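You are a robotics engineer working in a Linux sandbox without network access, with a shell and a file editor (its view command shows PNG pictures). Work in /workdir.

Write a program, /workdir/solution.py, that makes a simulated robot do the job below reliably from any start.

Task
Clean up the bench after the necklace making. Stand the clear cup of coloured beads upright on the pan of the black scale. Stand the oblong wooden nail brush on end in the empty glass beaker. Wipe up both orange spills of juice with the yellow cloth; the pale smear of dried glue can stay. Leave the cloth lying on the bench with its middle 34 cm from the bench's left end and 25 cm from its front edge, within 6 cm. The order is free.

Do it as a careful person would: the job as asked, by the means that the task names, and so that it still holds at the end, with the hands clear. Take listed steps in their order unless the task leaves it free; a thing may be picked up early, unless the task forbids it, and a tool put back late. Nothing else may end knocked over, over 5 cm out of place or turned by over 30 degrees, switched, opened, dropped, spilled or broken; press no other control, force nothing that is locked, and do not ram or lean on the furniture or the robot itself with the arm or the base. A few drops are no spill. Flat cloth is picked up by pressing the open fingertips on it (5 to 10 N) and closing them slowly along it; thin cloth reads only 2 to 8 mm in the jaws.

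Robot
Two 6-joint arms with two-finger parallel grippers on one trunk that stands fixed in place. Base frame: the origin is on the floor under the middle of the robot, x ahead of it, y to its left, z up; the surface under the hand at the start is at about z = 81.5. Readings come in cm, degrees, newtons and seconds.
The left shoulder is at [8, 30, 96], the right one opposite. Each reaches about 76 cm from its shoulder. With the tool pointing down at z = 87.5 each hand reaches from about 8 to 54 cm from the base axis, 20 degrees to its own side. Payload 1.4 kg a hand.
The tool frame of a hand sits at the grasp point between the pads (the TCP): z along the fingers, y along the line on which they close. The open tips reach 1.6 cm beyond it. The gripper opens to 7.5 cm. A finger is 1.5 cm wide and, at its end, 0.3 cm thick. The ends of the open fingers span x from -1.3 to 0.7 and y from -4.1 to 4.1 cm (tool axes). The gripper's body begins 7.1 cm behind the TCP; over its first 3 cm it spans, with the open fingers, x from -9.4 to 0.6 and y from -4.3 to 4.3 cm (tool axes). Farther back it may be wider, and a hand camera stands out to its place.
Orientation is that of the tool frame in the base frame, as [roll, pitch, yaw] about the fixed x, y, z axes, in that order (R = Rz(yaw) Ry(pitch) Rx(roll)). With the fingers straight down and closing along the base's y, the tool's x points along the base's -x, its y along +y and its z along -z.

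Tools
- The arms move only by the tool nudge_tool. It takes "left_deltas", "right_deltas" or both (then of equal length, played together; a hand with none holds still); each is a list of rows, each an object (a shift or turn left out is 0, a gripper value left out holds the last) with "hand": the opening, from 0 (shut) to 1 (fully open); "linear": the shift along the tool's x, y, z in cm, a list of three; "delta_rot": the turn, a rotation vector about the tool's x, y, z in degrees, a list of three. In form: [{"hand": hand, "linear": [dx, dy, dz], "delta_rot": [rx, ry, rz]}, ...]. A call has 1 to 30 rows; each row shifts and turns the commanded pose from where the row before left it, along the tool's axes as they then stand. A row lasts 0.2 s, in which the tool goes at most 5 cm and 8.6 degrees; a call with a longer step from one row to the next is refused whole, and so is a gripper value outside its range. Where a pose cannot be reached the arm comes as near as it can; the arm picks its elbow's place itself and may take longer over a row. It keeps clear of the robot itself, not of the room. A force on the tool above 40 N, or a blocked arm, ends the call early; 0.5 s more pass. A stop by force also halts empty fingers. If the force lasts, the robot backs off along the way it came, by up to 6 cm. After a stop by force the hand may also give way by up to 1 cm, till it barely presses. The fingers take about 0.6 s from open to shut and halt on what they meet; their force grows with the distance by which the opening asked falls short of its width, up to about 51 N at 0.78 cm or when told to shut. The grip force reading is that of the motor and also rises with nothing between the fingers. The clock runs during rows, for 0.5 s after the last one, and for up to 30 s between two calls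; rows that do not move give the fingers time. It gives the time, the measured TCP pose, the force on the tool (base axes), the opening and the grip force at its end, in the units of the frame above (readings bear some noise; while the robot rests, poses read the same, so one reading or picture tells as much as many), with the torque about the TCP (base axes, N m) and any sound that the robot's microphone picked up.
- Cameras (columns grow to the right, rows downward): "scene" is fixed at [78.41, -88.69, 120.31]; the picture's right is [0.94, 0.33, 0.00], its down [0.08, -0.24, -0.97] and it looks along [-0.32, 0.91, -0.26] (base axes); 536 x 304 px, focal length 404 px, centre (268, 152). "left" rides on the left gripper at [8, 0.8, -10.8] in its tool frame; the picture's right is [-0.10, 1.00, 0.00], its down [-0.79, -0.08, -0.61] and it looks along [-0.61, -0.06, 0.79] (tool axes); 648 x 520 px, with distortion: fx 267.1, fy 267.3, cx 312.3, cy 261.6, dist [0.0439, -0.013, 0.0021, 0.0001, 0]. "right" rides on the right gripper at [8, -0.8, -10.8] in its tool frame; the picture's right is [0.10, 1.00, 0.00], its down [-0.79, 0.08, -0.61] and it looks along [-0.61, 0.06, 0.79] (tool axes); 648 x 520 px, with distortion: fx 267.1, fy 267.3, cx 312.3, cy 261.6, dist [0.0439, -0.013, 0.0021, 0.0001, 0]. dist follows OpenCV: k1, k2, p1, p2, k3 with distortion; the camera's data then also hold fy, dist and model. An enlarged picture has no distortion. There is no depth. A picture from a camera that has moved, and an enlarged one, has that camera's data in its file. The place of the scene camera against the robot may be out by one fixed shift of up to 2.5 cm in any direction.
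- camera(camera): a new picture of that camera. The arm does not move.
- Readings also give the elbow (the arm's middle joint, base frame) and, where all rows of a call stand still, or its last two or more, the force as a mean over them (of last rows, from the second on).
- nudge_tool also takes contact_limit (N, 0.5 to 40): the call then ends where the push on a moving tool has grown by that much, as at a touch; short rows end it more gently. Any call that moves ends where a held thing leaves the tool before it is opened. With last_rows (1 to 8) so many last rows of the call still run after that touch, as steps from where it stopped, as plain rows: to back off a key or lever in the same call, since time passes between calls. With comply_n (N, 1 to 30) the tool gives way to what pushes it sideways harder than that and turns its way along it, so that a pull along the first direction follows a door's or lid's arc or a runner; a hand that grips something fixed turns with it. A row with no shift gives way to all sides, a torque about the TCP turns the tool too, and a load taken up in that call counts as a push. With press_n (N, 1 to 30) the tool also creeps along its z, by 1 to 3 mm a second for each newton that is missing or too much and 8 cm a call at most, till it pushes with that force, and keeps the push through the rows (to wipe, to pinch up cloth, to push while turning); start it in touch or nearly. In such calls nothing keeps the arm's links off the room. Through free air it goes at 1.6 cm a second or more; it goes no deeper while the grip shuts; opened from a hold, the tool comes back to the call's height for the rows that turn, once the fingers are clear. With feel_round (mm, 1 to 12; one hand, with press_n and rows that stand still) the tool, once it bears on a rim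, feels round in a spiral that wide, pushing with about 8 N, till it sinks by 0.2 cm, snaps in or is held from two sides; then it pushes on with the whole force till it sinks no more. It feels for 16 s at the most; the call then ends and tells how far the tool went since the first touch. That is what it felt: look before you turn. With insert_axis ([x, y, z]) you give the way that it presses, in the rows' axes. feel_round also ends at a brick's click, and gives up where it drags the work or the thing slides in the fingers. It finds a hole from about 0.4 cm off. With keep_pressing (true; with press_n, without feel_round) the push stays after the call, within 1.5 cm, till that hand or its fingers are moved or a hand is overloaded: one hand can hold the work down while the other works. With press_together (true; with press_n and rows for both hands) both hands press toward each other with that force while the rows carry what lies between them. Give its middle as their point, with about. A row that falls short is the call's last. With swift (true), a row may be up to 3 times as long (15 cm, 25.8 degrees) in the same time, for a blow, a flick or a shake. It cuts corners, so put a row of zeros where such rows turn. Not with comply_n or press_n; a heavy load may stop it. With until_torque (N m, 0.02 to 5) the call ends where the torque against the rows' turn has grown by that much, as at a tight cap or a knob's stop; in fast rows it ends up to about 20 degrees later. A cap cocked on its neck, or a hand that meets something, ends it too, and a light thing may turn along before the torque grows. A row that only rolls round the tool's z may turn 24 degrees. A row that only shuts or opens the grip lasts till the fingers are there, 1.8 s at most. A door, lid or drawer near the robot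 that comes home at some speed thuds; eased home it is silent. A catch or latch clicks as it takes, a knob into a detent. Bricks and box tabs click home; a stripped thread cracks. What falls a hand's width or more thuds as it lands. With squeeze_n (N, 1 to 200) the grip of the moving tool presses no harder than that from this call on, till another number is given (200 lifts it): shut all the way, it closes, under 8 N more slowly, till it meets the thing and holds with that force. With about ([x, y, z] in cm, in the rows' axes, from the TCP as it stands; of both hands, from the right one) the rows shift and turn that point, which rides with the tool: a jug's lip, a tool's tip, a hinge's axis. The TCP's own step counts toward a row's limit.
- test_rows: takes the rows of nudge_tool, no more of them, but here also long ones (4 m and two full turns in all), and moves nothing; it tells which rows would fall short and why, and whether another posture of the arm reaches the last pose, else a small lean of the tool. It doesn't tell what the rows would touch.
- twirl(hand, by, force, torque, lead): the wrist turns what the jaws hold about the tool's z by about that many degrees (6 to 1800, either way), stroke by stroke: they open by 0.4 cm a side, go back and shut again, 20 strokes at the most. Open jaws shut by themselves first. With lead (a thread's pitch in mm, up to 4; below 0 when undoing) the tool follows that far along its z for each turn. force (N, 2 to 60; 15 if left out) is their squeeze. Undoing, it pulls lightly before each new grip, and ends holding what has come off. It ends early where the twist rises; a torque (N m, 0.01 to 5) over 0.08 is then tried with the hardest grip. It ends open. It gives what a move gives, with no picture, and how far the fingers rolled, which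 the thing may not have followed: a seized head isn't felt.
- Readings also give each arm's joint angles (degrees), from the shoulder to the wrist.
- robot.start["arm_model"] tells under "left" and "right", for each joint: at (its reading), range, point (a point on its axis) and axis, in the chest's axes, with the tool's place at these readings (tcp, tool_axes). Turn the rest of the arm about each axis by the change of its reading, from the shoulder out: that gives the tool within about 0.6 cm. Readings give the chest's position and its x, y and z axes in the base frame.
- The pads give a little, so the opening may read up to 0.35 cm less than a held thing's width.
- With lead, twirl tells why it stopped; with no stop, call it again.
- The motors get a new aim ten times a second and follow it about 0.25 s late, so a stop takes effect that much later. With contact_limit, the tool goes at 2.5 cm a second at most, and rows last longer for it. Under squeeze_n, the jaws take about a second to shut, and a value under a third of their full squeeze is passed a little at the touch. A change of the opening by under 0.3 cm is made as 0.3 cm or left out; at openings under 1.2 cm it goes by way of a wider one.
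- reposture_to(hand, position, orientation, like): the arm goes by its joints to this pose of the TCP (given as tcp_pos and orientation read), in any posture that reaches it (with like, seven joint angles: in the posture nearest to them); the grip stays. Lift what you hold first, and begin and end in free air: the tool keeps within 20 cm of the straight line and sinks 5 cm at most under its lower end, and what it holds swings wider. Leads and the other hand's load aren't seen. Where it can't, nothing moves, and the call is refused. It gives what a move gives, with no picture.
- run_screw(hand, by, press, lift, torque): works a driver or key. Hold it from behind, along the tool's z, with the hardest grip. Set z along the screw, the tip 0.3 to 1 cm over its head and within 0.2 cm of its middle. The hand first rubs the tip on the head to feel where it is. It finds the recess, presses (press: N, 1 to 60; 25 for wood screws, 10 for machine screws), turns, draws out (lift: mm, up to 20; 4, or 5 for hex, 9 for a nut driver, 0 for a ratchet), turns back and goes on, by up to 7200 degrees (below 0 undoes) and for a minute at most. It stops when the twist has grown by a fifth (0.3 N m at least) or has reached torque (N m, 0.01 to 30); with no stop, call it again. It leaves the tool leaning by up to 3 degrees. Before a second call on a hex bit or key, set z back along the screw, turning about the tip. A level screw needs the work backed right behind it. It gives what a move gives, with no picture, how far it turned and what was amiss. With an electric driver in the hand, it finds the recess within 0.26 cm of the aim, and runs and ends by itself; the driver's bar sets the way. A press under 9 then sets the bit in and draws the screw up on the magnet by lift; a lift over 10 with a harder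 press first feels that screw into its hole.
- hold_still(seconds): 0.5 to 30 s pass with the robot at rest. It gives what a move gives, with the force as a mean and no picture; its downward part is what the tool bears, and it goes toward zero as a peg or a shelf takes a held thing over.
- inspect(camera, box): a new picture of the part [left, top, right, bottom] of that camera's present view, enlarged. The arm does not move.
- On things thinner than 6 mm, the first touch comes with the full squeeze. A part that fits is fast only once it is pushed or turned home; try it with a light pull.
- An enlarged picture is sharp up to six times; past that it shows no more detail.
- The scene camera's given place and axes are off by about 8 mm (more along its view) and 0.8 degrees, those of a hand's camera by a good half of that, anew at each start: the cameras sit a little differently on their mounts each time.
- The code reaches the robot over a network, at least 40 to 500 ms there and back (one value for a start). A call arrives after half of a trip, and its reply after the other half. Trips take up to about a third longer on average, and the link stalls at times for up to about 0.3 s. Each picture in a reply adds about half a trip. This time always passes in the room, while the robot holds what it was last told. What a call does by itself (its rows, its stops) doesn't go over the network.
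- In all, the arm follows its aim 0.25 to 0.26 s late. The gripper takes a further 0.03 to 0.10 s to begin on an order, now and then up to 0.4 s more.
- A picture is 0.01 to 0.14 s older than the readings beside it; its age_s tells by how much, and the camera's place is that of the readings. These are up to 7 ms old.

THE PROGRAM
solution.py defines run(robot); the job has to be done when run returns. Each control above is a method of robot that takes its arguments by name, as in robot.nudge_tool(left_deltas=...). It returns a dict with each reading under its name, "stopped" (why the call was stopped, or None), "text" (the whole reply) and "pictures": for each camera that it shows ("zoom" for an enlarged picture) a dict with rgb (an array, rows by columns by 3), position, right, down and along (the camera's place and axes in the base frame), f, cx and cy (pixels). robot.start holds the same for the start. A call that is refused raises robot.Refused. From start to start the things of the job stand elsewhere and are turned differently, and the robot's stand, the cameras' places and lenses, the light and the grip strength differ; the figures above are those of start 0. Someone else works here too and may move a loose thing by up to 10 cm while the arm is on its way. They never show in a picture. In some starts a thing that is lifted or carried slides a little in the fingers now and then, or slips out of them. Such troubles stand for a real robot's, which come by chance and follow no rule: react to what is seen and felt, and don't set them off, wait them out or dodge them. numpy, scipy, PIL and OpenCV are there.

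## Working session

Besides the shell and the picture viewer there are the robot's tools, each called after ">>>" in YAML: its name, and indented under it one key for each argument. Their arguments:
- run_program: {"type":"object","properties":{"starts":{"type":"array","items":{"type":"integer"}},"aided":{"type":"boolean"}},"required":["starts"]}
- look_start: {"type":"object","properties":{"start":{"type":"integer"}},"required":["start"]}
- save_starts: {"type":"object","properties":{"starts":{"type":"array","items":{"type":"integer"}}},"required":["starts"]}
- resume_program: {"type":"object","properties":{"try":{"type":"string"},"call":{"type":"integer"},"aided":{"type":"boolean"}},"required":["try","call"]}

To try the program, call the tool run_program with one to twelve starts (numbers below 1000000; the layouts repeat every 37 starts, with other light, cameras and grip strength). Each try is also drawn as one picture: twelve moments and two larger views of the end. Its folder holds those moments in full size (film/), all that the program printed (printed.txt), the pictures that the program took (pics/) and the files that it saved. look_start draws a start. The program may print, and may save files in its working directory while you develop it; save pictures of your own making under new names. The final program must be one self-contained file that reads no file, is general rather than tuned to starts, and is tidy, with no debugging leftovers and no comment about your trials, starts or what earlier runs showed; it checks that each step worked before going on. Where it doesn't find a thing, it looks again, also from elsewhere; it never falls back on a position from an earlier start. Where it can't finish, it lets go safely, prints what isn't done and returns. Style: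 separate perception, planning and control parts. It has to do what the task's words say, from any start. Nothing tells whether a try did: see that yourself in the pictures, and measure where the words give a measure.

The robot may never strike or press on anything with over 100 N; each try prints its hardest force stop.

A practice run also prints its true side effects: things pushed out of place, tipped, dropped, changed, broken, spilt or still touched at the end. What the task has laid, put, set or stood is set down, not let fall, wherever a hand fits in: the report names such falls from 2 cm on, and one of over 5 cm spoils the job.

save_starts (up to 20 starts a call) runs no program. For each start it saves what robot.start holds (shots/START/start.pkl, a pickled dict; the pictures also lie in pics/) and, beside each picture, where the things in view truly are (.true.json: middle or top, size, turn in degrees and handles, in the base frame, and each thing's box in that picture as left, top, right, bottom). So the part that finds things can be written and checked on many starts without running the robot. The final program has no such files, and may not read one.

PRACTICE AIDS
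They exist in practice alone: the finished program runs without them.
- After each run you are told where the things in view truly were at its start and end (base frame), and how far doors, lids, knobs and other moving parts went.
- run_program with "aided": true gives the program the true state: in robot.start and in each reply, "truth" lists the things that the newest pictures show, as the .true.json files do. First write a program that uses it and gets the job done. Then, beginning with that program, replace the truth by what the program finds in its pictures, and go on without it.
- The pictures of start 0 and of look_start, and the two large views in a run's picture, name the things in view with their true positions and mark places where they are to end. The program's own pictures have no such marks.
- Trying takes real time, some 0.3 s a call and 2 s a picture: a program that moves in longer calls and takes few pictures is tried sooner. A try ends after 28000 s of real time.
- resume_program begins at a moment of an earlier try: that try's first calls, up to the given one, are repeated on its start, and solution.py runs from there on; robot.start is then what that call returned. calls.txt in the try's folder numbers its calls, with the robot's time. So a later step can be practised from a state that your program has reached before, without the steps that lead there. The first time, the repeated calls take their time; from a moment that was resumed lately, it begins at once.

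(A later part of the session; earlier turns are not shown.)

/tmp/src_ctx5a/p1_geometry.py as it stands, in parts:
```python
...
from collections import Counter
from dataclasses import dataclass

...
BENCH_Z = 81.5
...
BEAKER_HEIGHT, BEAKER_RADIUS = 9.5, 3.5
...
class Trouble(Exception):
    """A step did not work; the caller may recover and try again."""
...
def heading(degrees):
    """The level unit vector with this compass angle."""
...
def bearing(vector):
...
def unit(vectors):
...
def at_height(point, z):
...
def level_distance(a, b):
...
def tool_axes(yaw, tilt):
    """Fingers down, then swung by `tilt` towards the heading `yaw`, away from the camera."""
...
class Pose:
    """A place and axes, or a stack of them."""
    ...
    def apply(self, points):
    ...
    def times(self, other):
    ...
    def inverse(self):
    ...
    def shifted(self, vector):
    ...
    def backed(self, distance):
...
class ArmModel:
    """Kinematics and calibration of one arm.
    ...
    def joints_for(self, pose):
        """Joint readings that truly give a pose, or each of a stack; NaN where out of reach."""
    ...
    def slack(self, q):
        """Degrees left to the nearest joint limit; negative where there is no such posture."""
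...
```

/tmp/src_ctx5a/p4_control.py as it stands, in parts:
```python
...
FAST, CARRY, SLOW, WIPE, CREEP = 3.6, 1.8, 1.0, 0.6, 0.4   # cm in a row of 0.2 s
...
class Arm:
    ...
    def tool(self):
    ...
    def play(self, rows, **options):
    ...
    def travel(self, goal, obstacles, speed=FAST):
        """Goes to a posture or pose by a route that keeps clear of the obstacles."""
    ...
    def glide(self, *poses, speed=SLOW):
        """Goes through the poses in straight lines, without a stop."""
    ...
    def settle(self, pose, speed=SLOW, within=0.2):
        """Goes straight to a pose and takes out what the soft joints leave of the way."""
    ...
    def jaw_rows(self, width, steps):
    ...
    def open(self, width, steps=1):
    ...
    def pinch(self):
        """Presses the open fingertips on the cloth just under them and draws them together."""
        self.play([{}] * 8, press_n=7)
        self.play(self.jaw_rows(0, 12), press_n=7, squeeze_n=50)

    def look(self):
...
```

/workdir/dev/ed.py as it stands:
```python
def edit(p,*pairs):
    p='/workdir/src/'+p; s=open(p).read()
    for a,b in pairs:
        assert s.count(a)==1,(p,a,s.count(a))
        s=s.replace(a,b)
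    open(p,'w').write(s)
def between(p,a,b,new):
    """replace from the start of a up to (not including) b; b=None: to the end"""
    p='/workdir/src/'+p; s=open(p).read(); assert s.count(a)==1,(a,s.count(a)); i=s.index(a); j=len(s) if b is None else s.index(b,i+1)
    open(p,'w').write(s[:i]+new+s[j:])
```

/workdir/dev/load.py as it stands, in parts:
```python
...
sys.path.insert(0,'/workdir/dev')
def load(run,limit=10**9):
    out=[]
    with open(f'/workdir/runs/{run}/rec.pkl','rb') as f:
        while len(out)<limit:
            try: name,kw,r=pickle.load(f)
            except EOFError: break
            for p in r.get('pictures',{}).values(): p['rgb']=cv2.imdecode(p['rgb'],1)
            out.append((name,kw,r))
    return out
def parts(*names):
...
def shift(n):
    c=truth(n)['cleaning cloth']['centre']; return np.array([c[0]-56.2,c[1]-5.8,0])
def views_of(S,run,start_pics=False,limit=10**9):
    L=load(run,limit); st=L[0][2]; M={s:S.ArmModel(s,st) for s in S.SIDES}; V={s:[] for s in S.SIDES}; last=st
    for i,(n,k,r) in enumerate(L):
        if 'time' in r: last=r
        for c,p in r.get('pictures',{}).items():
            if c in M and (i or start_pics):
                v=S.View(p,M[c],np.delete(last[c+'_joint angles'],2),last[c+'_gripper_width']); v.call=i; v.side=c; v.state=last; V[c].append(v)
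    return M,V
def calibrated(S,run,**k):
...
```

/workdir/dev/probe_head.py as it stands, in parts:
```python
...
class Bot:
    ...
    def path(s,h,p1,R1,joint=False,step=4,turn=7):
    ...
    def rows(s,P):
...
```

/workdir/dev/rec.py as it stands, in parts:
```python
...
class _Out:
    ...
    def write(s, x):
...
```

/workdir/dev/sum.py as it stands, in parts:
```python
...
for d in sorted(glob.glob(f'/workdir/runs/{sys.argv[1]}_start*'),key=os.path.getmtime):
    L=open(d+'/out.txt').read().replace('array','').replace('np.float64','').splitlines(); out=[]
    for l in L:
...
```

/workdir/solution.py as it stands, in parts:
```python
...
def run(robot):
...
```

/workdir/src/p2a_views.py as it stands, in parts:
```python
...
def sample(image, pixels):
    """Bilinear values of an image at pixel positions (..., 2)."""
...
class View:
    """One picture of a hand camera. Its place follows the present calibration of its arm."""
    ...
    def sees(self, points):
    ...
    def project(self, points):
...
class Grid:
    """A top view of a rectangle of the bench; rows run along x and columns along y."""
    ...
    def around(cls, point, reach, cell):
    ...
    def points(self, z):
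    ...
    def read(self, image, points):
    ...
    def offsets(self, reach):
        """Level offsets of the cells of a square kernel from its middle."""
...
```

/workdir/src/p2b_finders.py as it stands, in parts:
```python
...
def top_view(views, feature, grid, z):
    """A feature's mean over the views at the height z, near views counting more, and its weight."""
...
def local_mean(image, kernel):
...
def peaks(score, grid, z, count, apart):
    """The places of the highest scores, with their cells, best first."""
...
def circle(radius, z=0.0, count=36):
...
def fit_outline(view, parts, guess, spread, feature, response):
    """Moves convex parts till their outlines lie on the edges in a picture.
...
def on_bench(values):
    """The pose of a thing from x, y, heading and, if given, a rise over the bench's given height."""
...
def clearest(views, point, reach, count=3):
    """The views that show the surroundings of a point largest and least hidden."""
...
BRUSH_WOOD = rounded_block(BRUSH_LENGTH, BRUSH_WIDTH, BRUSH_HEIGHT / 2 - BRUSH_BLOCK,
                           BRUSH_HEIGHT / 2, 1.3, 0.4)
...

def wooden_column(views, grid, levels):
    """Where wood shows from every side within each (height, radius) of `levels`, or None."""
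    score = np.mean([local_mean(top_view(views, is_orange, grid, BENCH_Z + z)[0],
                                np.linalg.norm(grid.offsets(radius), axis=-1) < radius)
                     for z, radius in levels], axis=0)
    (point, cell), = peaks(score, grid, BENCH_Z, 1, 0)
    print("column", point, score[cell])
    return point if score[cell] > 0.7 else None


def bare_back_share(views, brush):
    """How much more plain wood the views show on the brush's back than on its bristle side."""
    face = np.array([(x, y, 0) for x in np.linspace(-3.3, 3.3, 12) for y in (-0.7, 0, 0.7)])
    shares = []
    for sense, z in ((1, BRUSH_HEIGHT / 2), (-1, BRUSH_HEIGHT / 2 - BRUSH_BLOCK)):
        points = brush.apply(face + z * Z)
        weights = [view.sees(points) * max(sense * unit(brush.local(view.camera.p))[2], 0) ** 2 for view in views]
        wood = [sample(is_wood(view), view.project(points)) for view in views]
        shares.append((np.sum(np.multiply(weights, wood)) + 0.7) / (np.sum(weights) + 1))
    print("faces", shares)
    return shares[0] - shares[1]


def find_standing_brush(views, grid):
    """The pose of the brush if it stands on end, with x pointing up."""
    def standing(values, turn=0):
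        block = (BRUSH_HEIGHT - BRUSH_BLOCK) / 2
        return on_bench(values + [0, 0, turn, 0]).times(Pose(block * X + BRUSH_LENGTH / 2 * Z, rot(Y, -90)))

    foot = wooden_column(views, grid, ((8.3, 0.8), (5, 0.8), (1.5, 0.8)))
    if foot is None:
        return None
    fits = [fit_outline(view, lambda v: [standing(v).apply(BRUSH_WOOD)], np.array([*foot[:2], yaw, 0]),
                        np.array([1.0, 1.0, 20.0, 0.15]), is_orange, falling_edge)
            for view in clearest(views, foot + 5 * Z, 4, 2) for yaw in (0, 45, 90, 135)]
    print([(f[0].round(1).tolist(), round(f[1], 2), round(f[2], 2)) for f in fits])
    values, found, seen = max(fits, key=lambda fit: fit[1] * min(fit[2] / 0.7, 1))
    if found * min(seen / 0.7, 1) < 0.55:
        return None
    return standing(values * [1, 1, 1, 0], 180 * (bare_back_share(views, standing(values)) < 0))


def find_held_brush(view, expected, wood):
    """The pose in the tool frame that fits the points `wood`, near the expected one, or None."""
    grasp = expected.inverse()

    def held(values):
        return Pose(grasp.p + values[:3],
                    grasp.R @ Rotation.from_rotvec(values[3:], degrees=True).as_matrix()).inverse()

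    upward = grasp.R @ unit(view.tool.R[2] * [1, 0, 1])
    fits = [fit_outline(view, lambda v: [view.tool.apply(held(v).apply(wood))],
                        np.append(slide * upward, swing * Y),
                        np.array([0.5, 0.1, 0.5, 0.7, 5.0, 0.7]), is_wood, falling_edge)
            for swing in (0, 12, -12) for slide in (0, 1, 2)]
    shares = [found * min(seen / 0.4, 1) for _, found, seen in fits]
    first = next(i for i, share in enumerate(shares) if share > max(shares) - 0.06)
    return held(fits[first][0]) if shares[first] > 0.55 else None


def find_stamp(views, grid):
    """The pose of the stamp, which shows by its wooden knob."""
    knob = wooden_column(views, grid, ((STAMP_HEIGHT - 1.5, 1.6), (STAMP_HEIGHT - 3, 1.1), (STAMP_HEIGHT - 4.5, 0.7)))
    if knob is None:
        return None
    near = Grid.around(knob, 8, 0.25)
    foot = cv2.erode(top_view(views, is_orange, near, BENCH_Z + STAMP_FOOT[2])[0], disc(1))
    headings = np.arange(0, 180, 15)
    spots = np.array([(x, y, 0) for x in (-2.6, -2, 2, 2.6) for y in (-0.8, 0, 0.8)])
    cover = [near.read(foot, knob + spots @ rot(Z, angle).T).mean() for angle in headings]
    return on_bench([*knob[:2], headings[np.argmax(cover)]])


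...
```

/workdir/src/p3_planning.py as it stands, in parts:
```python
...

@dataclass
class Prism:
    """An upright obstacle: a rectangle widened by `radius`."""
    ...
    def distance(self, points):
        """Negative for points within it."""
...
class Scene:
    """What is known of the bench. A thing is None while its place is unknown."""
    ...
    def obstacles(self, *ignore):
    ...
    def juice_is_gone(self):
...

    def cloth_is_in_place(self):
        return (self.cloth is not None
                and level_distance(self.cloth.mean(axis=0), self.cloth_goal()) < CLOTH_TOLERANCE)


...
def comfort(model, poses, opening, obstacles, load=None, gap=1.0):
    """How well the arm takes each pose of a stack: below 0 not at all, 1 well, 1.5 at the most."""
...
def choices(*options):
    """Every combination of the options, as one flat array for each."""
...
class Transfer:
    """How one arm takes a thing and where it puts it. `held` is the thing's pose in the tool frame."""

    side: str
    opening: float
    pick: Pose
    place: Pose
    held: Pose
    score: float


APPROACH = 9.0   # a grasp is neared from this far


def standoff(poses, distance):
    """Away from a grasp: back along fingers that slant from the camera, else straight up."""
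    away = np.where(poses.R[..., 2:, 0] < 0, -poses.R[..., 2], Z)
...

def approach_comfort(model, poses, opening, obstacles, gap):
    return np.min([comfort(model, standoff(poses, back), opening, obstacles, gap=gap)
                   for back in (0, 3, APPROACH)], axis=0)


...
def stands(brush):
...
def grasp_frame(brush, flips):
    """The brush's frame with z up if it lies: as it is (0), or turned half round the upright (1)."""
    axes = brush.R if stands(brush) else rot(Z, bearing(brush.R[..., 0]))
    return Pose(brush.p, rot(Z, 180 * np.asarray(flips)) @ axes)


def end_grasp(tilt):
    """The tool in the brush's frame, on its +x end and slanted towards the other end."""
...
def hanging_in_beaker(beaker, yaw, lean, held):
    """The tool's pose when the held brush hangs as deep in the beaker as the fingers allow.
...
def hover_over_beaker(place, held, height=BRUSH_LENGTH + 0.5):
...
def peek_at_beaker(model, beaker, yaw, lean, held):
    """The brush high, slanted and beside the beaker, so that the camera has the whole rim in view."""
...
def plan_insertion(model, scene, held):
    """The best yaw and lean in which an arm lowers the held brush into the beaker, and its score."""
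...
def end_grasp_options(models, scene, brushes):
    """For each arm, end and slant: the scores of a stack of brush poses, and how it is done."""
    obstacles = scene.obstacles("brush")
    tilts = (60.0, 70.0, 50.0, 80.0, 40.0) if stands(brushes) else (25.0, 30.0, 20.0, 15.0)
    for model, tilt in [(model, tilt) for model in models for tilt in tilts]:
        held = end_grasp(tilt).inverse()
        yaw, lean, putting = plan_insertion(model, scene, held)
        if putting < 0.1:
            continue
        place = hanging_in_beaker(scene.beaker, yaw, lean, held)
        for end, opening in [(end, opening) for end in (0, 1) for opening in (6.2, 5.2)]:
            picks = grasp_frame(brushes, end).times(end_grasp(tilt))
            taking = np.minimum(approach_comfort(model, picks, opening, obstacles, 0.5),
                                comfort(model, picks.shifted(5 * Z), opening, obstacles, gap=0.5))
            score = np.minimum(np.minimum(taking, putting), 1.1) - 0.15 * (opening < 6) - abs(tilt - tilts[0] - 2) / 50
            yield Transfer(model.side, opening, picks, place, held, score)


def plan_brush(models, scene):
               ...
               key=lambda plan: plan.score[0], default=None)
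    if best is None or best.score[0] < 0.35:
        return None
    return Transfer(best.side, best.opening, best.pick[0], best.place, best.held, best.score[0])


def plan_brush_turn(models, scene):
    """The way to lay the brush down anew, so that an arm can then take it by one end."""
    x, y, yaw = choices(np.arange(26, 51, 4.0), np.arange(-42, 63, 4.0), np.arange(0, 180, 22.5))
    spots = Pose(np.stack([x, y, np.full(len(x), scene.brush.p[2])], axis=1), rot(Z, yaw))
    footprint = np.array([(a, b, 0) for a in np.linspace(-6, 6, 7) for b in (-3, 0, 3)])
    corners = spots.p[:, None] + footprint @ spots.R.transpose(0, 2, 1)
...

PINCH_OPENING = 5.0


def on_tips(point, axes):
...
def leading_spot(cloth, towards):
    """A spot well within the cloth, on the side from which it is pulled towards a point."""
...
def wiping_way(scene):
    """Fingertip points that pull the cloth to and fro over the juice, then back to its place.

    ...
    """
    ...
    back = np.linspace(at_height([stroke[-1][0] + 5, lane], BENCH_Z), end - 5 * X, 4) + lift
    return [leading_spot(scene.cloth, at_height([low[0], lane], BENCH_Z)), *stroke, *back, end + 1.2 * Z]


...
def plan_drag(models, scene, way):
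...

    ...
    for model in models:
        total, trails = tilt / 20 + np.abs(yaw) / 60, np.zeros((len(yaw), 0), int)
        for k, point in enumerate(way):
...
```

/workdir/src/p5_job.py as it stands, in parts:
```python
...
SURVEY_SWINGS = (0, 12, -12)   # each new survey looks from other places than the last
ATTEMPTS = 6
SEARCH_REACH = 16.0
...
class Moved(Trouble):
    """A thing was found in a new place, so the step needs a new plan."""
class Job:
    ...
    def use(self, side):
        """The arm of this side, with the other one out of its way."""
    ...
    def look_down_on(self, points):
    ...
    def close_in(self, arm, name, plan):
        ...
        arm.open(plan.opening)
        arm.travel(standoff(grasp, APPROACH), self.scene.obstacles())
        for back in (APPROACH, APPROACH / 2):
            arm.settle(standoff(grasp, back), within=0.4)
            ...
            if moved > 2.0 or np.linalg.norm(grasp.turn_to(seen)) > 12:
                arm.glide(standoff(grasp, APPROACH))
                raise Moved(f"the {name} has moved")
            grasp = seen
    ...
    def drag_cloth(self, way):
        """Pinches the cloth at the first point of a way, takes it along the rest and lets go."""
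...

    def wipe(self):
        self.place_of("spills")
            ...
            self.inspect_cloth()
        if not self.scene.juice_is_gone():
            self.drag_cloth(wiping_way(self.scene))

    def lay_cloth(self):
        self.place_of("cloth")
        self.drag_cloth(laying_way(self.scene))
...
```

View /workdir/view/a.png

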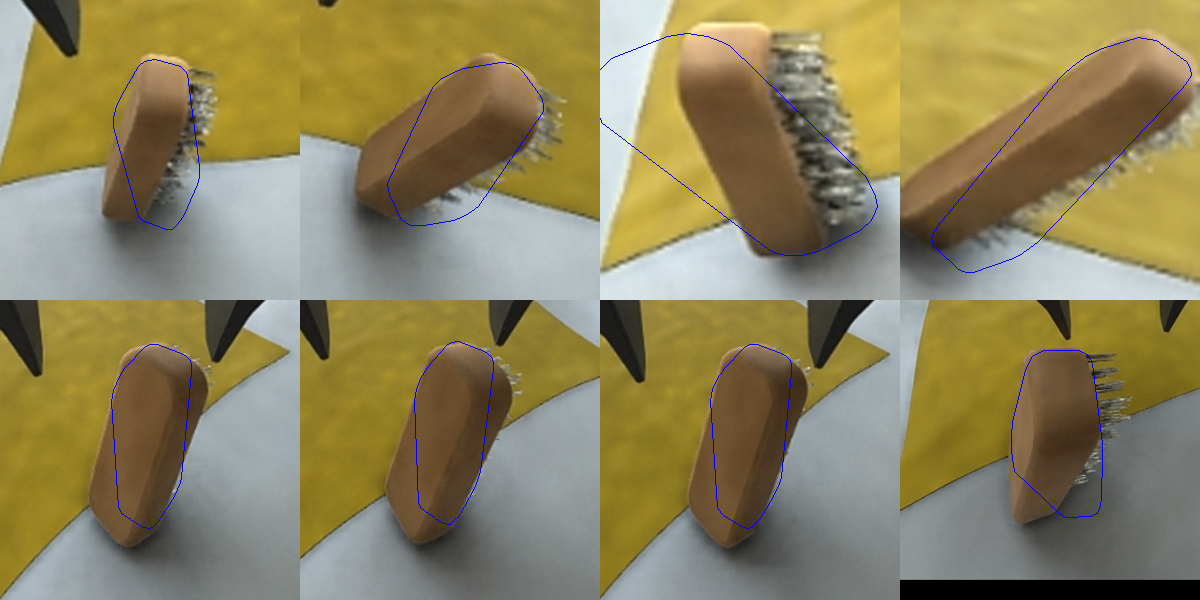

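```bash
cd /workdir && python - <<'E'
import sys; sys.path.insert(0,'dev')
from ed import *
between('p2b_finders.py','def wooden_column','def bare_back_share','''def wooden_columns(views, grid, levels, count):
    """Places where wood shows from every side within each (height, radius) of `levels`."""
    score = np.mean([local_mean(top_view(views, is_orange, grid, BENCH_Z + z)[0],
                                np.linalg.norm(grid.offsets(radius), axis=-1) < radius)
                     for z, radius in levels], axis=0)
    return [point for point, cell in peaks(score, grid, BENCH_Z, count, 2.0) if score[cell] > 0.7]


''')
between('p2b_finders.py','def find_standing_brush','def find_held_brush','''def find_standing_brush(views, grid):
    """The pose of the brush, with x up, if it stands on end: upright or propped on its bristles."""
    def standing(values):
        x, y, yaw, lean, rise = values
        axes = rot(Z, yaw) @ rot(Y, lean - 90)
        return Pose(np.array([x, y, BENCH_Z + 7 + rise]) - axes @ [2.2, 0, BRUSH_WOOD[:, 2].mean()], axes)

    fits = [fit_outline(view, lambda v: [standing(v).apply(BRUSH_WOOD)], np.array([*spot[:2], yaw, 15, 0]),
                        np.array([1.0, 1.0, 20.0, 8.0, 0.15]), is_orange, falling_edge)
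            for spot in wooden_columns(views, grid, ((8.3, 0.8), (7, 0.8), (5.7, 0.8)), 3)
            for view in clearest(views, spot + 5 * Z, 4, 2) for yaw in range(0, 360, 60)]
    fits = [(found * min(seen / 0.7, 1), values) for values, found, seen in fits]
    print([(round(float(f[0]), 2), f[1].round(1).tolist()) for f in sorted(fits, key=lambda f: -f[0])[:3]])
    share, values = max(fits, key=lambda fit: fit[0], default=(0, None))
    if share < 0.7:
        return None
    if bare_back_share(views, standing(values)) < (-0.1 if values[3] < 8 else -0.4):
        values = values * [1, 1, 1, -1, 1] + [0, 0, 180, 0, 0]
    return standing(values)


''')
between('p2b_finders.py','    knob = wooden_column','    near = Grid.around(knob','''    knobs = wooden_columns(views, grid, ((6.3, 1.6), (4.8, 1.1), (3.3, 0.7)), 1)
    if not knobs:
        return None
    knob = knobs[0]
''')
edit('p3_planning.py',('''    """The brush's frame with z up if it lies: as it is (0), or turned half round the upright (1)."""
    axes = brush.R if stands(brush) else rot(Z, bearing(brush.R[..., 0]))
    return Pose(brush.p, rot(Z, 180 * np.asarray(flips)) @ axes)''','''    """The brush's frame, with z up if it lies: as it is (0), or for a grasp from the other side (1)."""
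    turns = 180 * np.asarray(flips)
    if stands(brush):
        return Pose(brush.p, brush.R @ rot(X, turns))
    return Pose(brush.p, rot(Z, bearing(brush.R[..., 0]) + turns))'''))
E
python dev/dbg11.py 018_start60 0-36 142-173 178 217 299 309 182-212 222-253 263-294 | grep -v "^scale\|^cup\|^cloth\|^puddles\|^wood\|^beaker" | sed 's/array//g; s/np.float64//g' | cut -c1-230
```

```text
== 0-36
survey: in beaker False brush (([45.01, 51.91, 83.2 ]), ([0.61, 0.79, 0.  ]), ([0., 0., 1.])) stamp [58.  55.  81.5]
plan None
t 5.1
== 142-173
[(1.0, [47.9, 34.7, -89.1, 19.5, -0.1]), (1.0, [47.8, 34.7, 269.4, 19.3, -0.1]), (1.0, [47.7, 35.0, 89.9, -19.3, -0.1])]
faces [(0.9881892484436776), (0.2977981045950206)]
survey: in beaker False brush (([47.9 , 34.7 , 86.04]), ([ 0.01, -0.33,  0.94]), ([-0.02,  0.94,  0.33])) stamp [58.5 55.5 81.5]
plan None
t 5.9
== 178
[(1.0, [47.9, 34.8, 266.2, 18.7, -0.1]), (0.55, [46.5, 36.9, 179.9, 9.4, 0.0]), (0.54, [46.4, 36.9, 181.9, 9.0, 0.2])]
faces [(0.9815623542869846), np.float32(0.7)]
brush [47.86 34.78 86.11] 1
[47.86 34.78 86.11] [0.06 0.95 0.32]
t 0.9
== 217
[(1.0, [47.9, 34.8, 266.8, 19.0, -0.1]), (1.0, [47.9, 34.8, 267.4, 19.3, -0.1]), (0.55, [46.6, 36.2, 6.1, -9.0, 0.3])]
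faces [(0.9780711941086087), np.float32(0.7)]
brush [47.87 34.81 86.11] 1
[47.87 34.81 86.11] [0.05 0.94 0.33]
t 0.7
== 299
[(1.0, [47.8, 34.9, 265.7, 18.5, -0.0]), (1.0, [47.8, 34.8, 86.0, -18.5, -0.0]), (1.0, [47.8, 34.8, 266.2, 18.8, -0.1])]
faces [(0.9813035982636277), np.float32(0.7)]
brush [47.83 34.85 86.13] 1
[47.83 34.85 86.13] [0.07 0.95 0.32]
t 0.8
== 309
[(0.97, [47.9, 34.6, 268.8, 19.3, -0.1]), (0.96, [47.9, 34.6, 269.1, 19.3, -0.2]), (0.96, [47.9, 34.6, 269.0, 19.3, -0.2])]
faces [(0.8944438897421715), np.float32(0.7)]
brush [47.93 34.66 86.05] 1
[47.93 34.66 86.05] [0.02 0.94 0.33]
t 0.8
== 182-212
[(1.0, [47.9, 34.9, -87.8, 20.0, -0.1]), (1.0, [47.8, 34.9, 89.9, -19.3, -0.1]), (1.0, [47.7, 34.9, 267.0, 19.4, -0.0])]
faces [(0.8297521749166166), (0.4233391540922903)]
survey: in beaker False brush (([47.86, 34.9 , 86.06]), ([ 0.01, -0.34,  0.94]), ([-0.04,  0.94,  0.34])) stamp [57.8 54.8 81.5]
plan None
t 6.4
== 222-253
[(1.0, [47.9, 34.7, -89.8, 19.3, -0.1]), (1.0, [47.9, 34.7, 269.3, 19.2, -0.1]), (1.0, [47.8, 34.9, 269.4, 19.3, -0.1])]
faces [(0.727945730184846), (0.44128970817143326)]
survey: in beaker False brush (([47.92, 34.73, 86.05]), ([ 0.  , -0.33,  0.94]), ([-0.  ,  0.94,  0.33])) stamp [58.3 55.6 81.5]
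plan None
t 5.7
== 263-294
[(1.0, [47.9, 34.7, -89.2, 19.3, -0.2]), (1.0, [47.9, 34.7, 269.5, 19.1, -0.1]), (1.0, [47.7, 35.0, 90.0, -19.4, -0.1])]
faces [(0.9876794182576627), (0.3281466137745313)]
survey: in beaker False brush (([47.94, 34.73, 86.02]), ([ 0.  , -0.33,  0.94]), ([-0.01,  0.94,  0.33])) stamp [58.5 55.5 81.5]
plan None
t 6.3
```

```bash
cd /workdir && python - <<'E'
import sys; sys.path.insert(0,'dev')
from ed import *
edit('p2b_finders.py',('''    if bare_back_share(views, standing(values)) < (-0.1 if values[3] < 8 else -0.4):''','''    if values[3] / 25 + bare_back_share(views, standing(values)) < 0:'''),
('''    print([(round(float(f[0]), 2), f[1].round(1).tolist()) for f in sorted(fits, key=lambda f: -f[0])[:3]])\n''',''),('''    print("faces", shares)\n''',''))
E
cat > dev/dbg13.py <<'E'
import sys,warnings; sys.path.insert(0,'/workdir/dev'); warnings.simplefilter('ignore')
from load import *
S=parts(); run='018_start60'; L=load(run,1); M={s:S.ArmModel(s,L[0][2]) for s in S.SIDES}
sc=S.Scene(beaker=np.array([30.7,15,91]),stamp=S.on_bench([58,55,90]),brush=S.Pose(np.array([47.9,34.7,86.05]),S.rot(S.Z,-90)@S.rot(S.Y,19.3-90)))
m=M['left']
for tilt in (40.,50.,60.,70.,80.):
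    held=S.end_grasp(tilt).inverse(); print(tilt,S.plan_insertion(m,sc,held),[S.approach_comfort(m,S.grasp_frame(sc.brush,[f]).times(S.end_grasp(tilt)),6.2,sc.obstacles('brush'),.5) for f in (0,1)])
    yaw=np.arange(-120,31,15.); lean=0*yaw; pl=S.hanging_in_beaker(sc.beaker,yaw,lean,held)
    for P in (S.peek_at_beaker(m,sc.beaker,yaw,lean,held),S.hover_over_beaker(pl,held),pl): print('   ',S.comfort(m,P,4.3,sc.obstacles('brush','beaker'),gap=1.5).round(1),P.p[0,2].round(1))
E
python dev/dbg13.py; cat dev/plantest.py
```

```text
40.0 (np.float64(-46.25283470232519), np.float64(0.0), np.float64(1.4888563624485438)) [array([-1.91]), array([-5.05])]
    [-1.1  0.2  1.5  1.5  1.5  1.5  1.5  1.5  1.5  1.5  1.5] 101.5
    [-1.5  0.4  1.5  1.5  1.5  1.5  1.5  1.5  1.5  1.5  1.5] 101.3
    [-0.2  1.5  1.5  1.5  1.5  1.5  0.8  0.5  0.4  0.5  0.8] 91.3
50.0 (np.float64(-46.25283470232519), np.float64(0.0), np.float64(1.5)) [array([-1.06]), array([-3.11])]
    [-0.7  0.2  1.1  1.5  1.5  1.5  1.5  1.5  1.5  1.5  1.5] 101.5
    [-0.8  0.8  1.5  1.5  1.5  1.5  1.5  1.5  1.5  1.5  1.5] 101.2
    [1.  1.5 1.5 1.5 1.5 1.5 1.5 1.5 1.5 1.5 1.5] 91.2
60.0 (np.float64(-31.25283470232519), np.float64(0.0), np.float64(1.5)) [array([-0.48]), array([-1.78])]
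    [-0.4  0.1  0.6  1.1  1.5  1.5  1.5  1.5  1.5  1.5  1.1] 101.5
    [-0.2  0.9  1.5  1.5  1.5  1.5  1.5  1.5  1.5  1.5  1.5] 101.1
    [1.5 1.5 1.5 1.5 1.5 1.5 1.5 1.5 1.5 1.5 1.5] 91.1
70.0 (np.float64(-23.75283470232519), np.float64(0.0), np.float64(0.836838250980307)) [array([-0.13]), array([-0.91])]
    [-0.2 -0.1  0.1  0.3  0.5  0.7  0.8  0.9  0.9  0.8  0.6] 101.5
    [0.2 0.9 1.5 1.5 1.5 1.5 1.5 1.5 1.5 1.5 1.4] 101.0
    [1.5 1.5 1.5 1.5 1.5 1.5 1.5 1.5 1.5 1.5 1.5] 91.0
80.0 (np.float64(58.74716529767481), np.float64(0.0), np.float64(0.2146154178008608)) [array([0.07]), array([-0.37])]
    [-0.2 -0.4 -0.6 -0.6 -0.6 -0.6 -0.5 -0.3 -0.2 -0.1  0. ] 101.5
    [0.4 0.7 1.  1.2 1.4 1.5 1.5 1.5 1.4 1.2 0.9] 101.1
    [1.5 1.5 1.5 1.5 1.5 1.5 1.5 1.5 1.5 1.5 1.5] 91.1
import sys,time,warnings; sys.path.insert(0,'/workdir/dev'); warnings.simplefilter('ignore')
from load import *
S=parts()
def scene_of(n):
    T=truth(n); sh=shift(n); sc=S.Scene()
    sc.corner=np.array([20,40,81.5])+sh; sc.scale=S.on_bench([60+sh[0],-23+sh[1],0]); sc.cup=S.at_height(T['bead cup']['centre'],81.5); sc.beaker=S.at_height(T['lab beaker']['centre'],91)
    b=T['nail brush']; sc.brush=S.Pose(np.array(b['centre']),S.rot(S.Z,b['yaw'])); sc.stamp=S.on_bench([53+sh[0],30+sh[1],90])
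    P=S.Grid((20,-100),(92,40),.5).points(81.5).reshape(-1,3); k=np.ones(len(P),bool)
    for x0,x1,y0,y1 in((43.5,68,-6,18),(28,36,20.5,33.5),(31,37.5,-1,18),(48,71,-38,-14),(51,55,26,34)): k&=~((P[:,0]>x0)&(P[:,0]<x1)&(P[:,1]>y0)&(P[:,1]<y1))
    P=P[k]+sh; P=P[(S.level_distance(P,sc.beaker)>5)&(S.level_distance(P,sc.cup)>5)]; sc.bare=S.cKDTree(P[:,:2]); return sc
def tl(p): return '(%.0f,%.0f y%.0f t%.0f)'%(p.p[0],p.p[1],S.bearing(p.R[:,1])-90,np.degrees(np.arccos(-p.R[2,2]))*np.sign(-p.R[2,0]))
if __name__=='__main__':
  for n in map(int,sys.argv[1:]) if sys.argv[1:] else range(37):
    st=pickle.load(open(f'/workdir/shots/{n}/start.pkl','rb')); M=[S.ArmModel(s,st) for s in S.SIDES]; sc=scene_of(n); t=time.time(); o=f'{n} '
    try:
        p=S.plan_cup(M,sc); sc.cup=p.place.times(p.held).p; o+=f'cup {p.side[0]} {tl(p.pick)}{tl(p.place)} {p.score:.1f} off{(sc.scale.local(sc.cup)[:2]-[1.8,0]).round(1)}'
    except S.Trouble as e: o+=str(e)
    try:
        p=S.plan_brush(M,sc)
        if p is None:
            p=S.plan_brush_turn(M,sc); o+=f' TURN {p.side[0]} {tl(p.pick)}{tl(p.place)} {p.score:.1f}'; sc.brush=p.place.times(p.held); p=S.plan_brush(M,sc)
        o+=f' brush {p.side[0]} {p.opening} {tl(p.pick)}{tl(p.place)} {p.score:.1f}'
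        m=M[S.SIDES.index(p.side)]; legs=S.plan_route(m,m.joints_for(p.pick.shifted(5*S.Z)),m.joints_for(S.hover_over_beaker(p.place,p.held)),3.6,sc.obstacles('brush'),p.held.apply(S.BRUSH_POINTS)); o+=f' legs {len(legs)}'
    except S.Trouble as e: o+=' '+str(e)
    print(o,'%.1fs'%(time.time()-t))
```

```bash
cd /workdir && cat >> dev/dbg13.py <<'E'
print(m.low,m.high)
for tilt in (40.,50.,60.,70.,80.,90,100,110):
  print(tilt,[[ (m.slack(m.joints_for(S.standoff(S.grasp_frame(sc.brush,[f]).times(S.end_grasp(tilt)),b)))[0].round()) .item() for b in (0,3,5,9)] for f in (0,1)], m.joints_for(S.grasp_frame(sc.brush,0).times(S.end_grasp(tilt))).round())
E
python dev/dbg13.py | tail -9
```

```text
[-148.  -88.   26.  -88.    2. -118.] [173. 118. 175.  88. 178. 118.]
40.0 [[12.0, 5.0, -1.0, -13.0], [-8.0, -16.0, -23.0, -38.0]] [ -12.   39.   72.   76.   60. -104.]
50.0 [[17.0, 10.0, 5.0, -6.0], [5.0, -3.0, -9.0, -23.0]] [ -8.  37.  75.  71.  70. -99.]
60.0 [[20.0, 13.0, 8.0, -2.0], [14.0, 6.0, 0.0, -12.0]] [ -4.  35.  77.  68.  79. -94.]
70.0 [[22.0, 15.0, 11.0, 1.0], [19.0, 11.0, 6.0, -5.0]] [  0.  35.  79.  66.  89. -90.]
80.0 [[23.0, 16.0, 12.0, 3.0], [21.0, 14.0, 10.0, -1.0]] [  4.  36.  80.  65.  99. -86.]
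90 [[23.0, 17.0, 13.0, 3.0], [22.0, 16.0, 11.0, 1.0]] [  8.  38.  80.  65. 109. -82.]
100 [[22.0, 16.0, 12.0, 3.0], [22.0, 16.0, 11.0, 2.0]] [ 11.  41.  79.  66. 119. -78.]
110 [[20.0, 14.0, 11.0, 2.0], [21.0, 15.0, 11.0, 1.0]] [ 13.  45.  78.  68. 128. -73.]
```

```bash
cd /workdir && python - <<'E'
import sys; sys.path.insert(0,'dev')
from ed import *
edit('p3_planning.py',
('''@dataclass
class Transfer:''','''APPROACH = 9.0   # a grasp is neared from this far


@dataclass
class Transfer:'''),
('''    score: float


APPROACH = 9.0   # a grasp is neared from this far
''','''    score: float
    approach: float = APPROACH
'''),
('''def approach_comfort(model, poses, opening, obstacles, gap):
    return np.min([comfort(model, standoff(poses, back), opening, obstacles, gap=gap)
                   for back in (0, 3, APPROACH)], axis=0)''','''def approach_comfort(model, poses, opening, obstacles, gap, approach=APPROACH):
    return np.min([comfort(model, standoff(poses, back), opening, obstacles, gap=gap)
                   for back in (0, 3, approach)], axis=0)'''),
('''    tilts = (60.0, 70.0, 50.0, 80.0, 40.0) if stands(brushes) else (25.0, 30.0, 20.0, 15.0)
''','''    tilts, approach = ((60, 70, 50, 80, 40), 5.0) if stands(brushes) else ((25, 30, 20, 15), APPROACH)
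'''),
('''approach_comfort(model, picks, opening, obstacles, 0.5),
                                comfort(model, picks.shifted(5 * Z)''','''approach_comfort(model, picks, opening, obstacles, 0.5, approach),
                                comfort(model, picks.shifted(4 * Z)'''),
('yield Transfer(model.side, opening, picks, place, held, score)','yield Transfer(model.side, opening, picks, place, held, score, approach)'),
('''    if best is None or best.score[0] < 0.35:
        return None
    return Transfer(best.side, best.opening, best.pick[0], best.place, best.held, best.score[0])''',
'''    if best is None or best.score[0] < (-0.3 if stands(scene.brush) else 0.35):
        return None
    return replace(best, pick=best.pick[0], score=best.score[0])'''),
('''    """The way to lay the brush down anew, so that an arm can then take it by one end."""
''','''    """The way to lay the brush down anew, so that an arm can then take it by one end."""
    if stands(scene.brush):
        raise Trouble("no way to take the standing brush")
'''),
('''    return [leading_spot(scene.cloth, at_height([low[0], lane], BENCH_Z)), *stroke, *back, end + 1.2 * Z]
''','''    way = np.array([*stroke, *back, end + 1.2 * Z])
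    if scene.beaker is not None:
        outward = unit((way - scene.beaker) * [1, 1, 0])
        way += outward * np.maximum(BEAKER_RADIUS + 3.5 - level_distance(way, scene.beaker), 0)[:, None]
    return [leading_spot(scene.cloth, at_height([low[0], lane], BENCH_Z)), *way]
'''),
('total, trails = tilt / 20 + np.abs(yaw) / 60,','total, trails = (tilt / 12) ** 3 + np.abs(yaw) / 60,'),
('''    def cloth_is_in_place(self):''','''    def beaker_is_on_juice(self):
        return self.beaker is not None and level_distance(self.juice, self.beaker).min() < BEAKER_RADIUS + 1.8

    def cloth_is_in_place(self):'''),
('''PINCH_OPENING = 5.0

''','''PUSH_OPENING, PINCH_OPENING = 4.0, 5.0


def plan_push(models, scene):
    """The arm and the two tool poses that slide the beaker's foot a little way off the juice."""
    way, length = choices(np.arange(0, 360, 15.0), np.arange(2.0, 9.0, 0.5))
    ahead, foot = heading(way), at_height(scene.beaker, BENCH_Z + 1)
    feet, others = foot + length[:, None] * ahead, scene.obstacles("beaker")
    gap = cKDTree(scene.juice).query(feet)[0] - BEAKER_RADIUS
    room = np.min([prism.distance(feet) for prism in scene.obstacles("beaker", "bench")]
                  + [cKDTree(scene.cloth).query(feet)[0], feet[:, 0] - scene.corner[0]], axis=0)
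    cost = np.maximum(3.5 - gap, 0) + 3 * np.maximum(length - 4.5, 0) + length / 10
    cost[(gap < 2) | (room < BEAKER_RADIUS + 1)] = np.inf
    cradle = Pose(foot + 2.2 * Z - (BEAKER_RADIUS + 0.35) * ahead, tool_axes(way + 180, -15))
    starts, ends = cradle.shifted(-1.5 * ahead), cradle.shifted(length[:, None] * ahead)
    ease = np.array([np.minimum(approach_comfort(model, starts, PUSH_OPENING, scene.obstacles(), 1.0),
                                approach_comfort(model, ends, PUSH_OPENING, others, 1.0)) for model in models])
    costs = np.where(ease > 0.3, cost - ease, np.inf)
    arm, best = np.unravel_index(costs.argmin(), costs.shape)
    if not np.isfinite(costs.min()):
        raise Trouble("no arm can slide the beaker off the juice")
    return models[arm].side, starts[best], ends[best]

'''))
edit('p1_geometry.py',('from dataclasses import dataclass','from dataclasses import dataclass, replace'))
edit('p4_control.py',('''        """Presses the open fingertips on the cloth just under them and draws them together."""
        self.play([{}] * 8, press_n=7)
        self.play(self.jaw_rows(0, 12), press_n=7, squeeze_n=50)
''','''        """Presses the open fingertips on the cloth just under them, draws them together and lifts."""
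        self.play([{}] * 8, press_n=7)
        self.play(self.jaw_rows(0, 12), press_n=7, squeeze_n=50)
        pressed = self.tool.p[2]
        for _ in range(8):
            self.glide(self.tool.backed(1.0))
            if self.tool.p[2] > pressed + 0.4:
                return
'''))
edit('p5_job.py',
('''        arm.travel(standoff(grasp, APPROACH), self.scene.obstacles())
        for back in (APPROACH, APPROACH / 2):''','''        arm.travel(standoff(grasp, plan.approach), self.scene.obstacles())
        for back in (plan.approach, APPROACH / 2):'''),
('''                arm.glide(standoff(grasp, APPROACH))
                raise Moved(f"the {name} has moved")''','''                arm.glide(standoff(grasp, plan.approach))
                raise Moved(f"the {name} has moved")'''),
('ATTEMPTS = 6','ATTEMPTS = 8'),
('''        if not self.scene.juice_is_gone():
            self.drag_cloth(wiping_way(self.scene))
''','''        if not self.scene.juice_is_gone():
            if self.scene.beaker_is_on_juice():
                self.slide_beaker_aside()
            self.drag_cloth(wiping_way(self.scene))
'''),
('''    def wipe(self):''','''    def look_at_beaker(self):
        self.spot("beaker", self.look_down_on(self.scene.beaker + circle(6, count=12)))

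    def slide_beaker_aside(self):
        """Cradles the beaker's foot between the edges of the open fingers and slides it off the juice."""
        self.look_at_beaker()
        side, start, end = plan_push(self.models, self.scene)
        print("push", side, start.p, end.p)
        arm = self.use(side)
        arm.open(PUSH_OPENING)
        arm.travel(standoff(start, APPROACH), self.scene.obstacles())
        arm.settle(standoff(start, APPROACH), within=0.4)
        arm.settle(start, within=0.4)
        arm.glide(end, speed=CREEP)
        clear = end.shifted(2 * unit(start.p - end.p))
        arm.glide(clear, standoff(clear, APPROACH))
        self.scene.beaker = self.scene.beaker + end.p - start.p - 1.5 * unit(end.p - start.p)
        self.look_at_beaker()
        if self.scene.beaker_is_on_juice():
            raise Moved("the beaker is still on the juice")

    def wipe(self):'''))
E
python dev/dbg11.py 018_start60 0-36 142-173 | grep "^plan"; cat dev/topv.py | head -30; grep -n "juice" runs/018_start35/out.txt runs/018_start36/out.txt | cut -c1-120
```

```text
plan None
plan ('left', np.float64(1.06), array([47.91, 34.09, 89.27]), array([ 0.  , -0.18, -0.98]))
import sys,warnings; sys.path.insert(0,'/workdir/dev'); warnings.simplefilter('ignore')
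from load import *
from mont import mont
S=parts()
def top(v,sh,cell=.08,lo=(20,-10),hi=(60,26)):
    g=S.Grid(np.array(lo)+sh[:2],np.array(hi)+sh[:2],cell); px=v.project(g.points(81.5))
    f=lambda im:S.sample(im,px)[::-1,::-1]
    return g,f
if __name__=='__main__':
    run=sys.argv[1]; n=int(run.split('start')[1]); M,V=calibrated(S,run); ims=[]
    for c in map(int,sys.argv[2:]):
        v=[v for s in V for v in V[s] if v.call==c][0]; g,f=top(v,shift(n))
        ims+=[(f(v.balanced)*190).clip(0,255).astype(np.uint8)[...,::-1].copy(),cv2.applyColorMap((f(v.saturation)*400).clip(0,255).astype(np.uint8),cv2.COLORMAP_JET),cv2.applyColorMap(((f(v.hue)-15)*6.4*(f(v.saturation)>.1)).clip(0,255).astype(np.uint8),cv2.COLORMAP_JET)]
    mont(ims,'/workdir/view/a.png',3,1)
runs/018_start35/out.txt:36:[105 186s] juice 44.17 [33.43 -1.84 81.5 ] cloth area 570
runs/018_start35/out.txt:51:[183 355s] juice 21.08 [33.31  4.43 81.5 ] cloth area 151
runs/018_start35/out.txt:56:[205 411s] juice 0.34 [ 34.27 -20.55  81.5 ] cloth area 123
runs/018_start36/out.txt:36:[94 152s] juice 42.52 [34.01 -5.66 81.5 ] cloth area 559
runs/018_start36/out.txt:41:[119 225s] juice 1.24 [ 33.97 -10.51  81.5 ] cloth area 220
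runs/018_start36/out.txt:46:[141 275s] juice 0.07 [32.05  1.4  81.5 ] cloth area 165
```

```bash
cd /workdir && cat > dev/endv.py <<'E'
"""endv.py RUN... : top view of the spills' place from the last survey (best views), contrast raised"""
import sys,warnings; sys.path.insert(0,'/workdir/dev'); warnings.simplefilter('ignore')
from load import *
S=parts(); ims=[]
for a in sys.argv[1:]:
    run,*c=a.split(':'); n=int(run.split('start')[1]); M,V=calibrated(S,run); sh=shift(n); A=sorted(V['left']+V['right'],key=lambda v:v.call)
    vs=[v for v in A if v.call==int(c[0])] if c else A[-17:]
    g=S.Grid(np.array([20,-12])+sh[:2],np.array([60,26])+sh[:2],.125); P=g.points(81.5)
    v=max(vs,key=lambda v:v.sees(P[::8,::8]).mean()+.3*v.sees(P[80:145,80:240][::4,::4]).mean()-np.linalg.norm(v.camera.p-np.array([36,8,81.5])-sh)/150)
    im=(S.sample(v.balanced,v.project(P))*190).clip(0,255).astype(np.uint8)[::-1,::-1,::-1].copy()
    for p,r in (((34.1,15),2.8),((34.1,2),2.8),((45,6),6)): cv2.circle(im,(int((26-p[1])*8),int((60-p[0])*8)),int(r*8+8*(r<3)),(255,0,0),1)
    cv2.putText(im,f'{run[4:]}:{v.call}',(4,14),0,.5,(0,0,255),1); ims.append(im)
while len(ims)%4 and len(ims)>4: ims.append(np.zeros_like(ims[0]))
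cv2.imwrite('/workdir/view/a.png',np.vstack([np.hstack(ims[i:i+4]) for i in range(0,len(ims),4)]))
E
python dev/endv.py 018_start47 018_start15 018_start35 018_start36 018_start35:183 018_start36:119 018_start69:295 018_start60:372
```

```text
Still running in the background as job /tmp/bash_jobs.1000/2a79917f04c1 (pid 5481).
```

View /workdir/view/a.png

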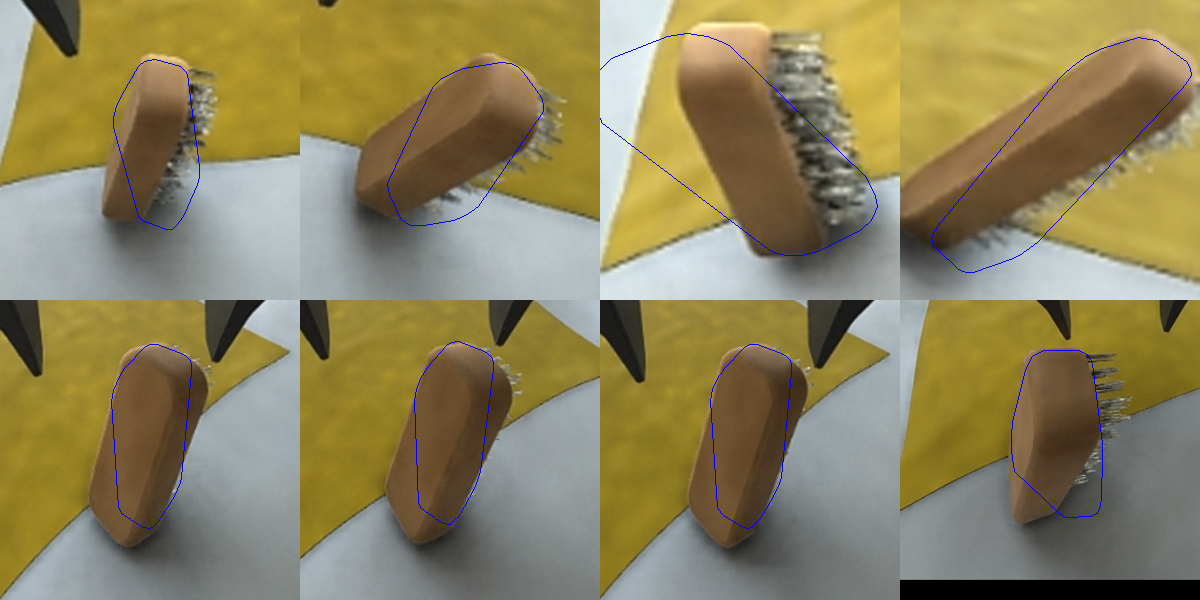

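```bash
cd /workdir && free -m | head -2; cat /sys/fs/cgroup/memory.max 2>/dev/null; python - <<'E'
s=open('/workdir/dev/load.py').read()
s=s.replace("def views_of(S,run,start_pics=False,limit=10**9):","def views_of(S,run,start_pics=False,limit=10**9,keep=lambda i,n:True):").replace("if c in M and (i or start_pics):","if c in M and (i or start_pics) and (i<40 or keep(i,len(L))):")
s=s.replace("for p in r.get('pictures',{}).values(): p['rgb']=cv2.imdecode(p['rgb'],1)","for p in r.get('pictures',{}).values() if decode else (): p['rgb']=cv2.imdecode(p['rgb'],1)").replace("def load(run,limit=10**9):","def load(run,limit=10**9,decode=True):").replace("L=load(run,limit); st=","L=load(run,limit,False); st=").replace("                v=S.View(p,","                p['rgb']=cv2.imdecode(p['rgb'],1); v=S.View(p,")
open('/workdir/dev/load.py','w').write(s)
s=open('/workdir/dev/endv.py').read()
s=s.replace("M,V=calibrated(S,run)","M=V=A=vs=v=None; M,V=calibrated(S,run,keep=lambda i,k:i==int(c[0]) if c else i>k-36)")
open('/workdir/dev/endv.py','w').write(s)
s=open('/workdir/dev/tr.py').read().replace("+1)","+1,False)"); open('/workdir/dev/tr.py','w').write(s)
E
timeout 500 python dev/endv.py 018_start47 018_start15 018_start35 018_start36 018_start35:183 018_start36:119 018_start69:295 018_start60:372
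```

```text
               total        used        free      shared  buff/cache   available
Mem:            3984         270        3800          13          76        3714
```

View /workdir/view/a.png

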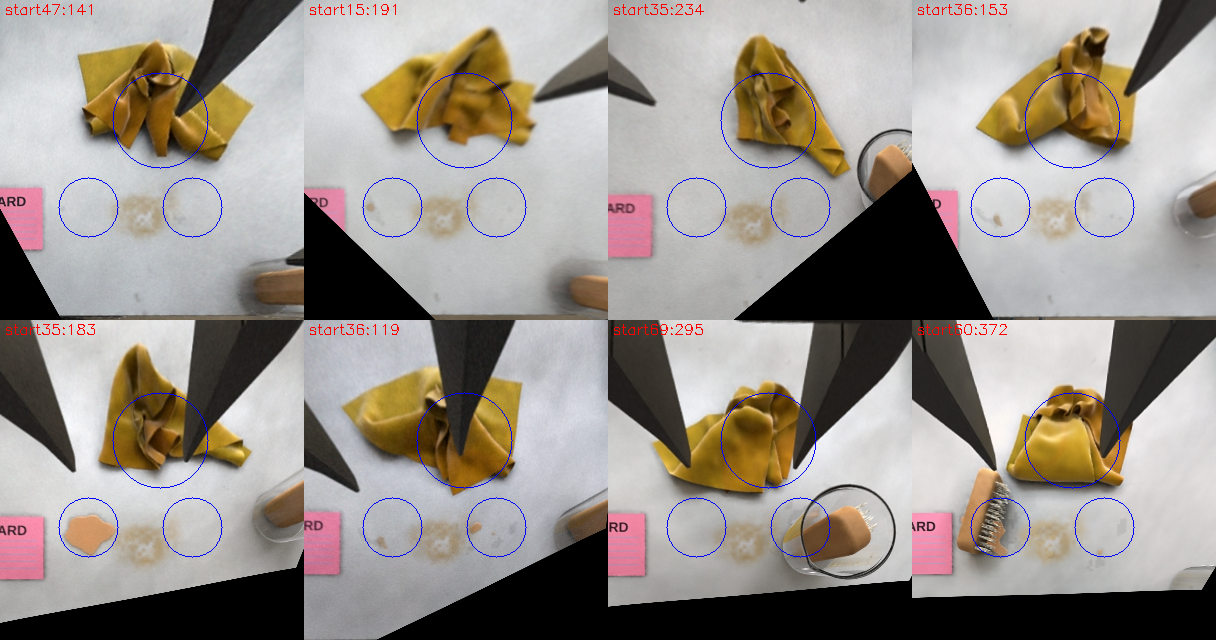

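```bash
cd /workdir && grep -h "juice" runs/018_start{15,47}/out.txt | cut -c1-60; cat > dev/dbg14.py <<'E'
import sys,warnings; sys.path.insert(0,'/workdir/dev'); warnings.simplefilter('ignore')
from load import *
S=parts(); rows=[]
for a in sys.argv[1:]:
    run,c=a.split(':'); c=int(c); n=int(run.split('start')[1]); M=V=None; M,V=calibrated(S,run,keep=lambda i,k:c-6<i<=c); sh=shift(n)
    v=max(V['left']+V['right'],key=lambda v:v.call)
    g=S.Grid(np.array([29,-3])+sh[:2],np.array([39,20])+sh[:2],.06); px=v.project(g.points(81.5)); f=lambda im:S.sample(im,px)[::-1,::-1]
    rows.append(np.hstack([(f(v.balanced)*190).clip(0,255).astype(np.uint8)[...,::-1],cv2.applyColorMap((f(v.saturation)*640).clip(0,255).astype(np.uint8),cv2.COLORMAP_JET),cv2.applyColorMap(((f(v.hue)-15)*6.4*(f(v.saturation)>.07)).clip(0,255).astype(np.uint8),cv2.COLORMAP_JET)]))
cv2.imwrite('/workdir/view/a.png',np.vstack(rows))
E
python dev/dbg14.py 018_start15:179 018_start36:141 018_start36:119 018_start47:130
```

```text
[101 172s] juice 42.16 [34.33 -1.29 81.5 ] cloth area 563
[178 335s] juice 0.0  cloth area 196
[103 190s] juice 43.18 [34.27 -6.21 81.5 ] cloth area 538
[129 268s] juice 0.0  cloth area 203
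```

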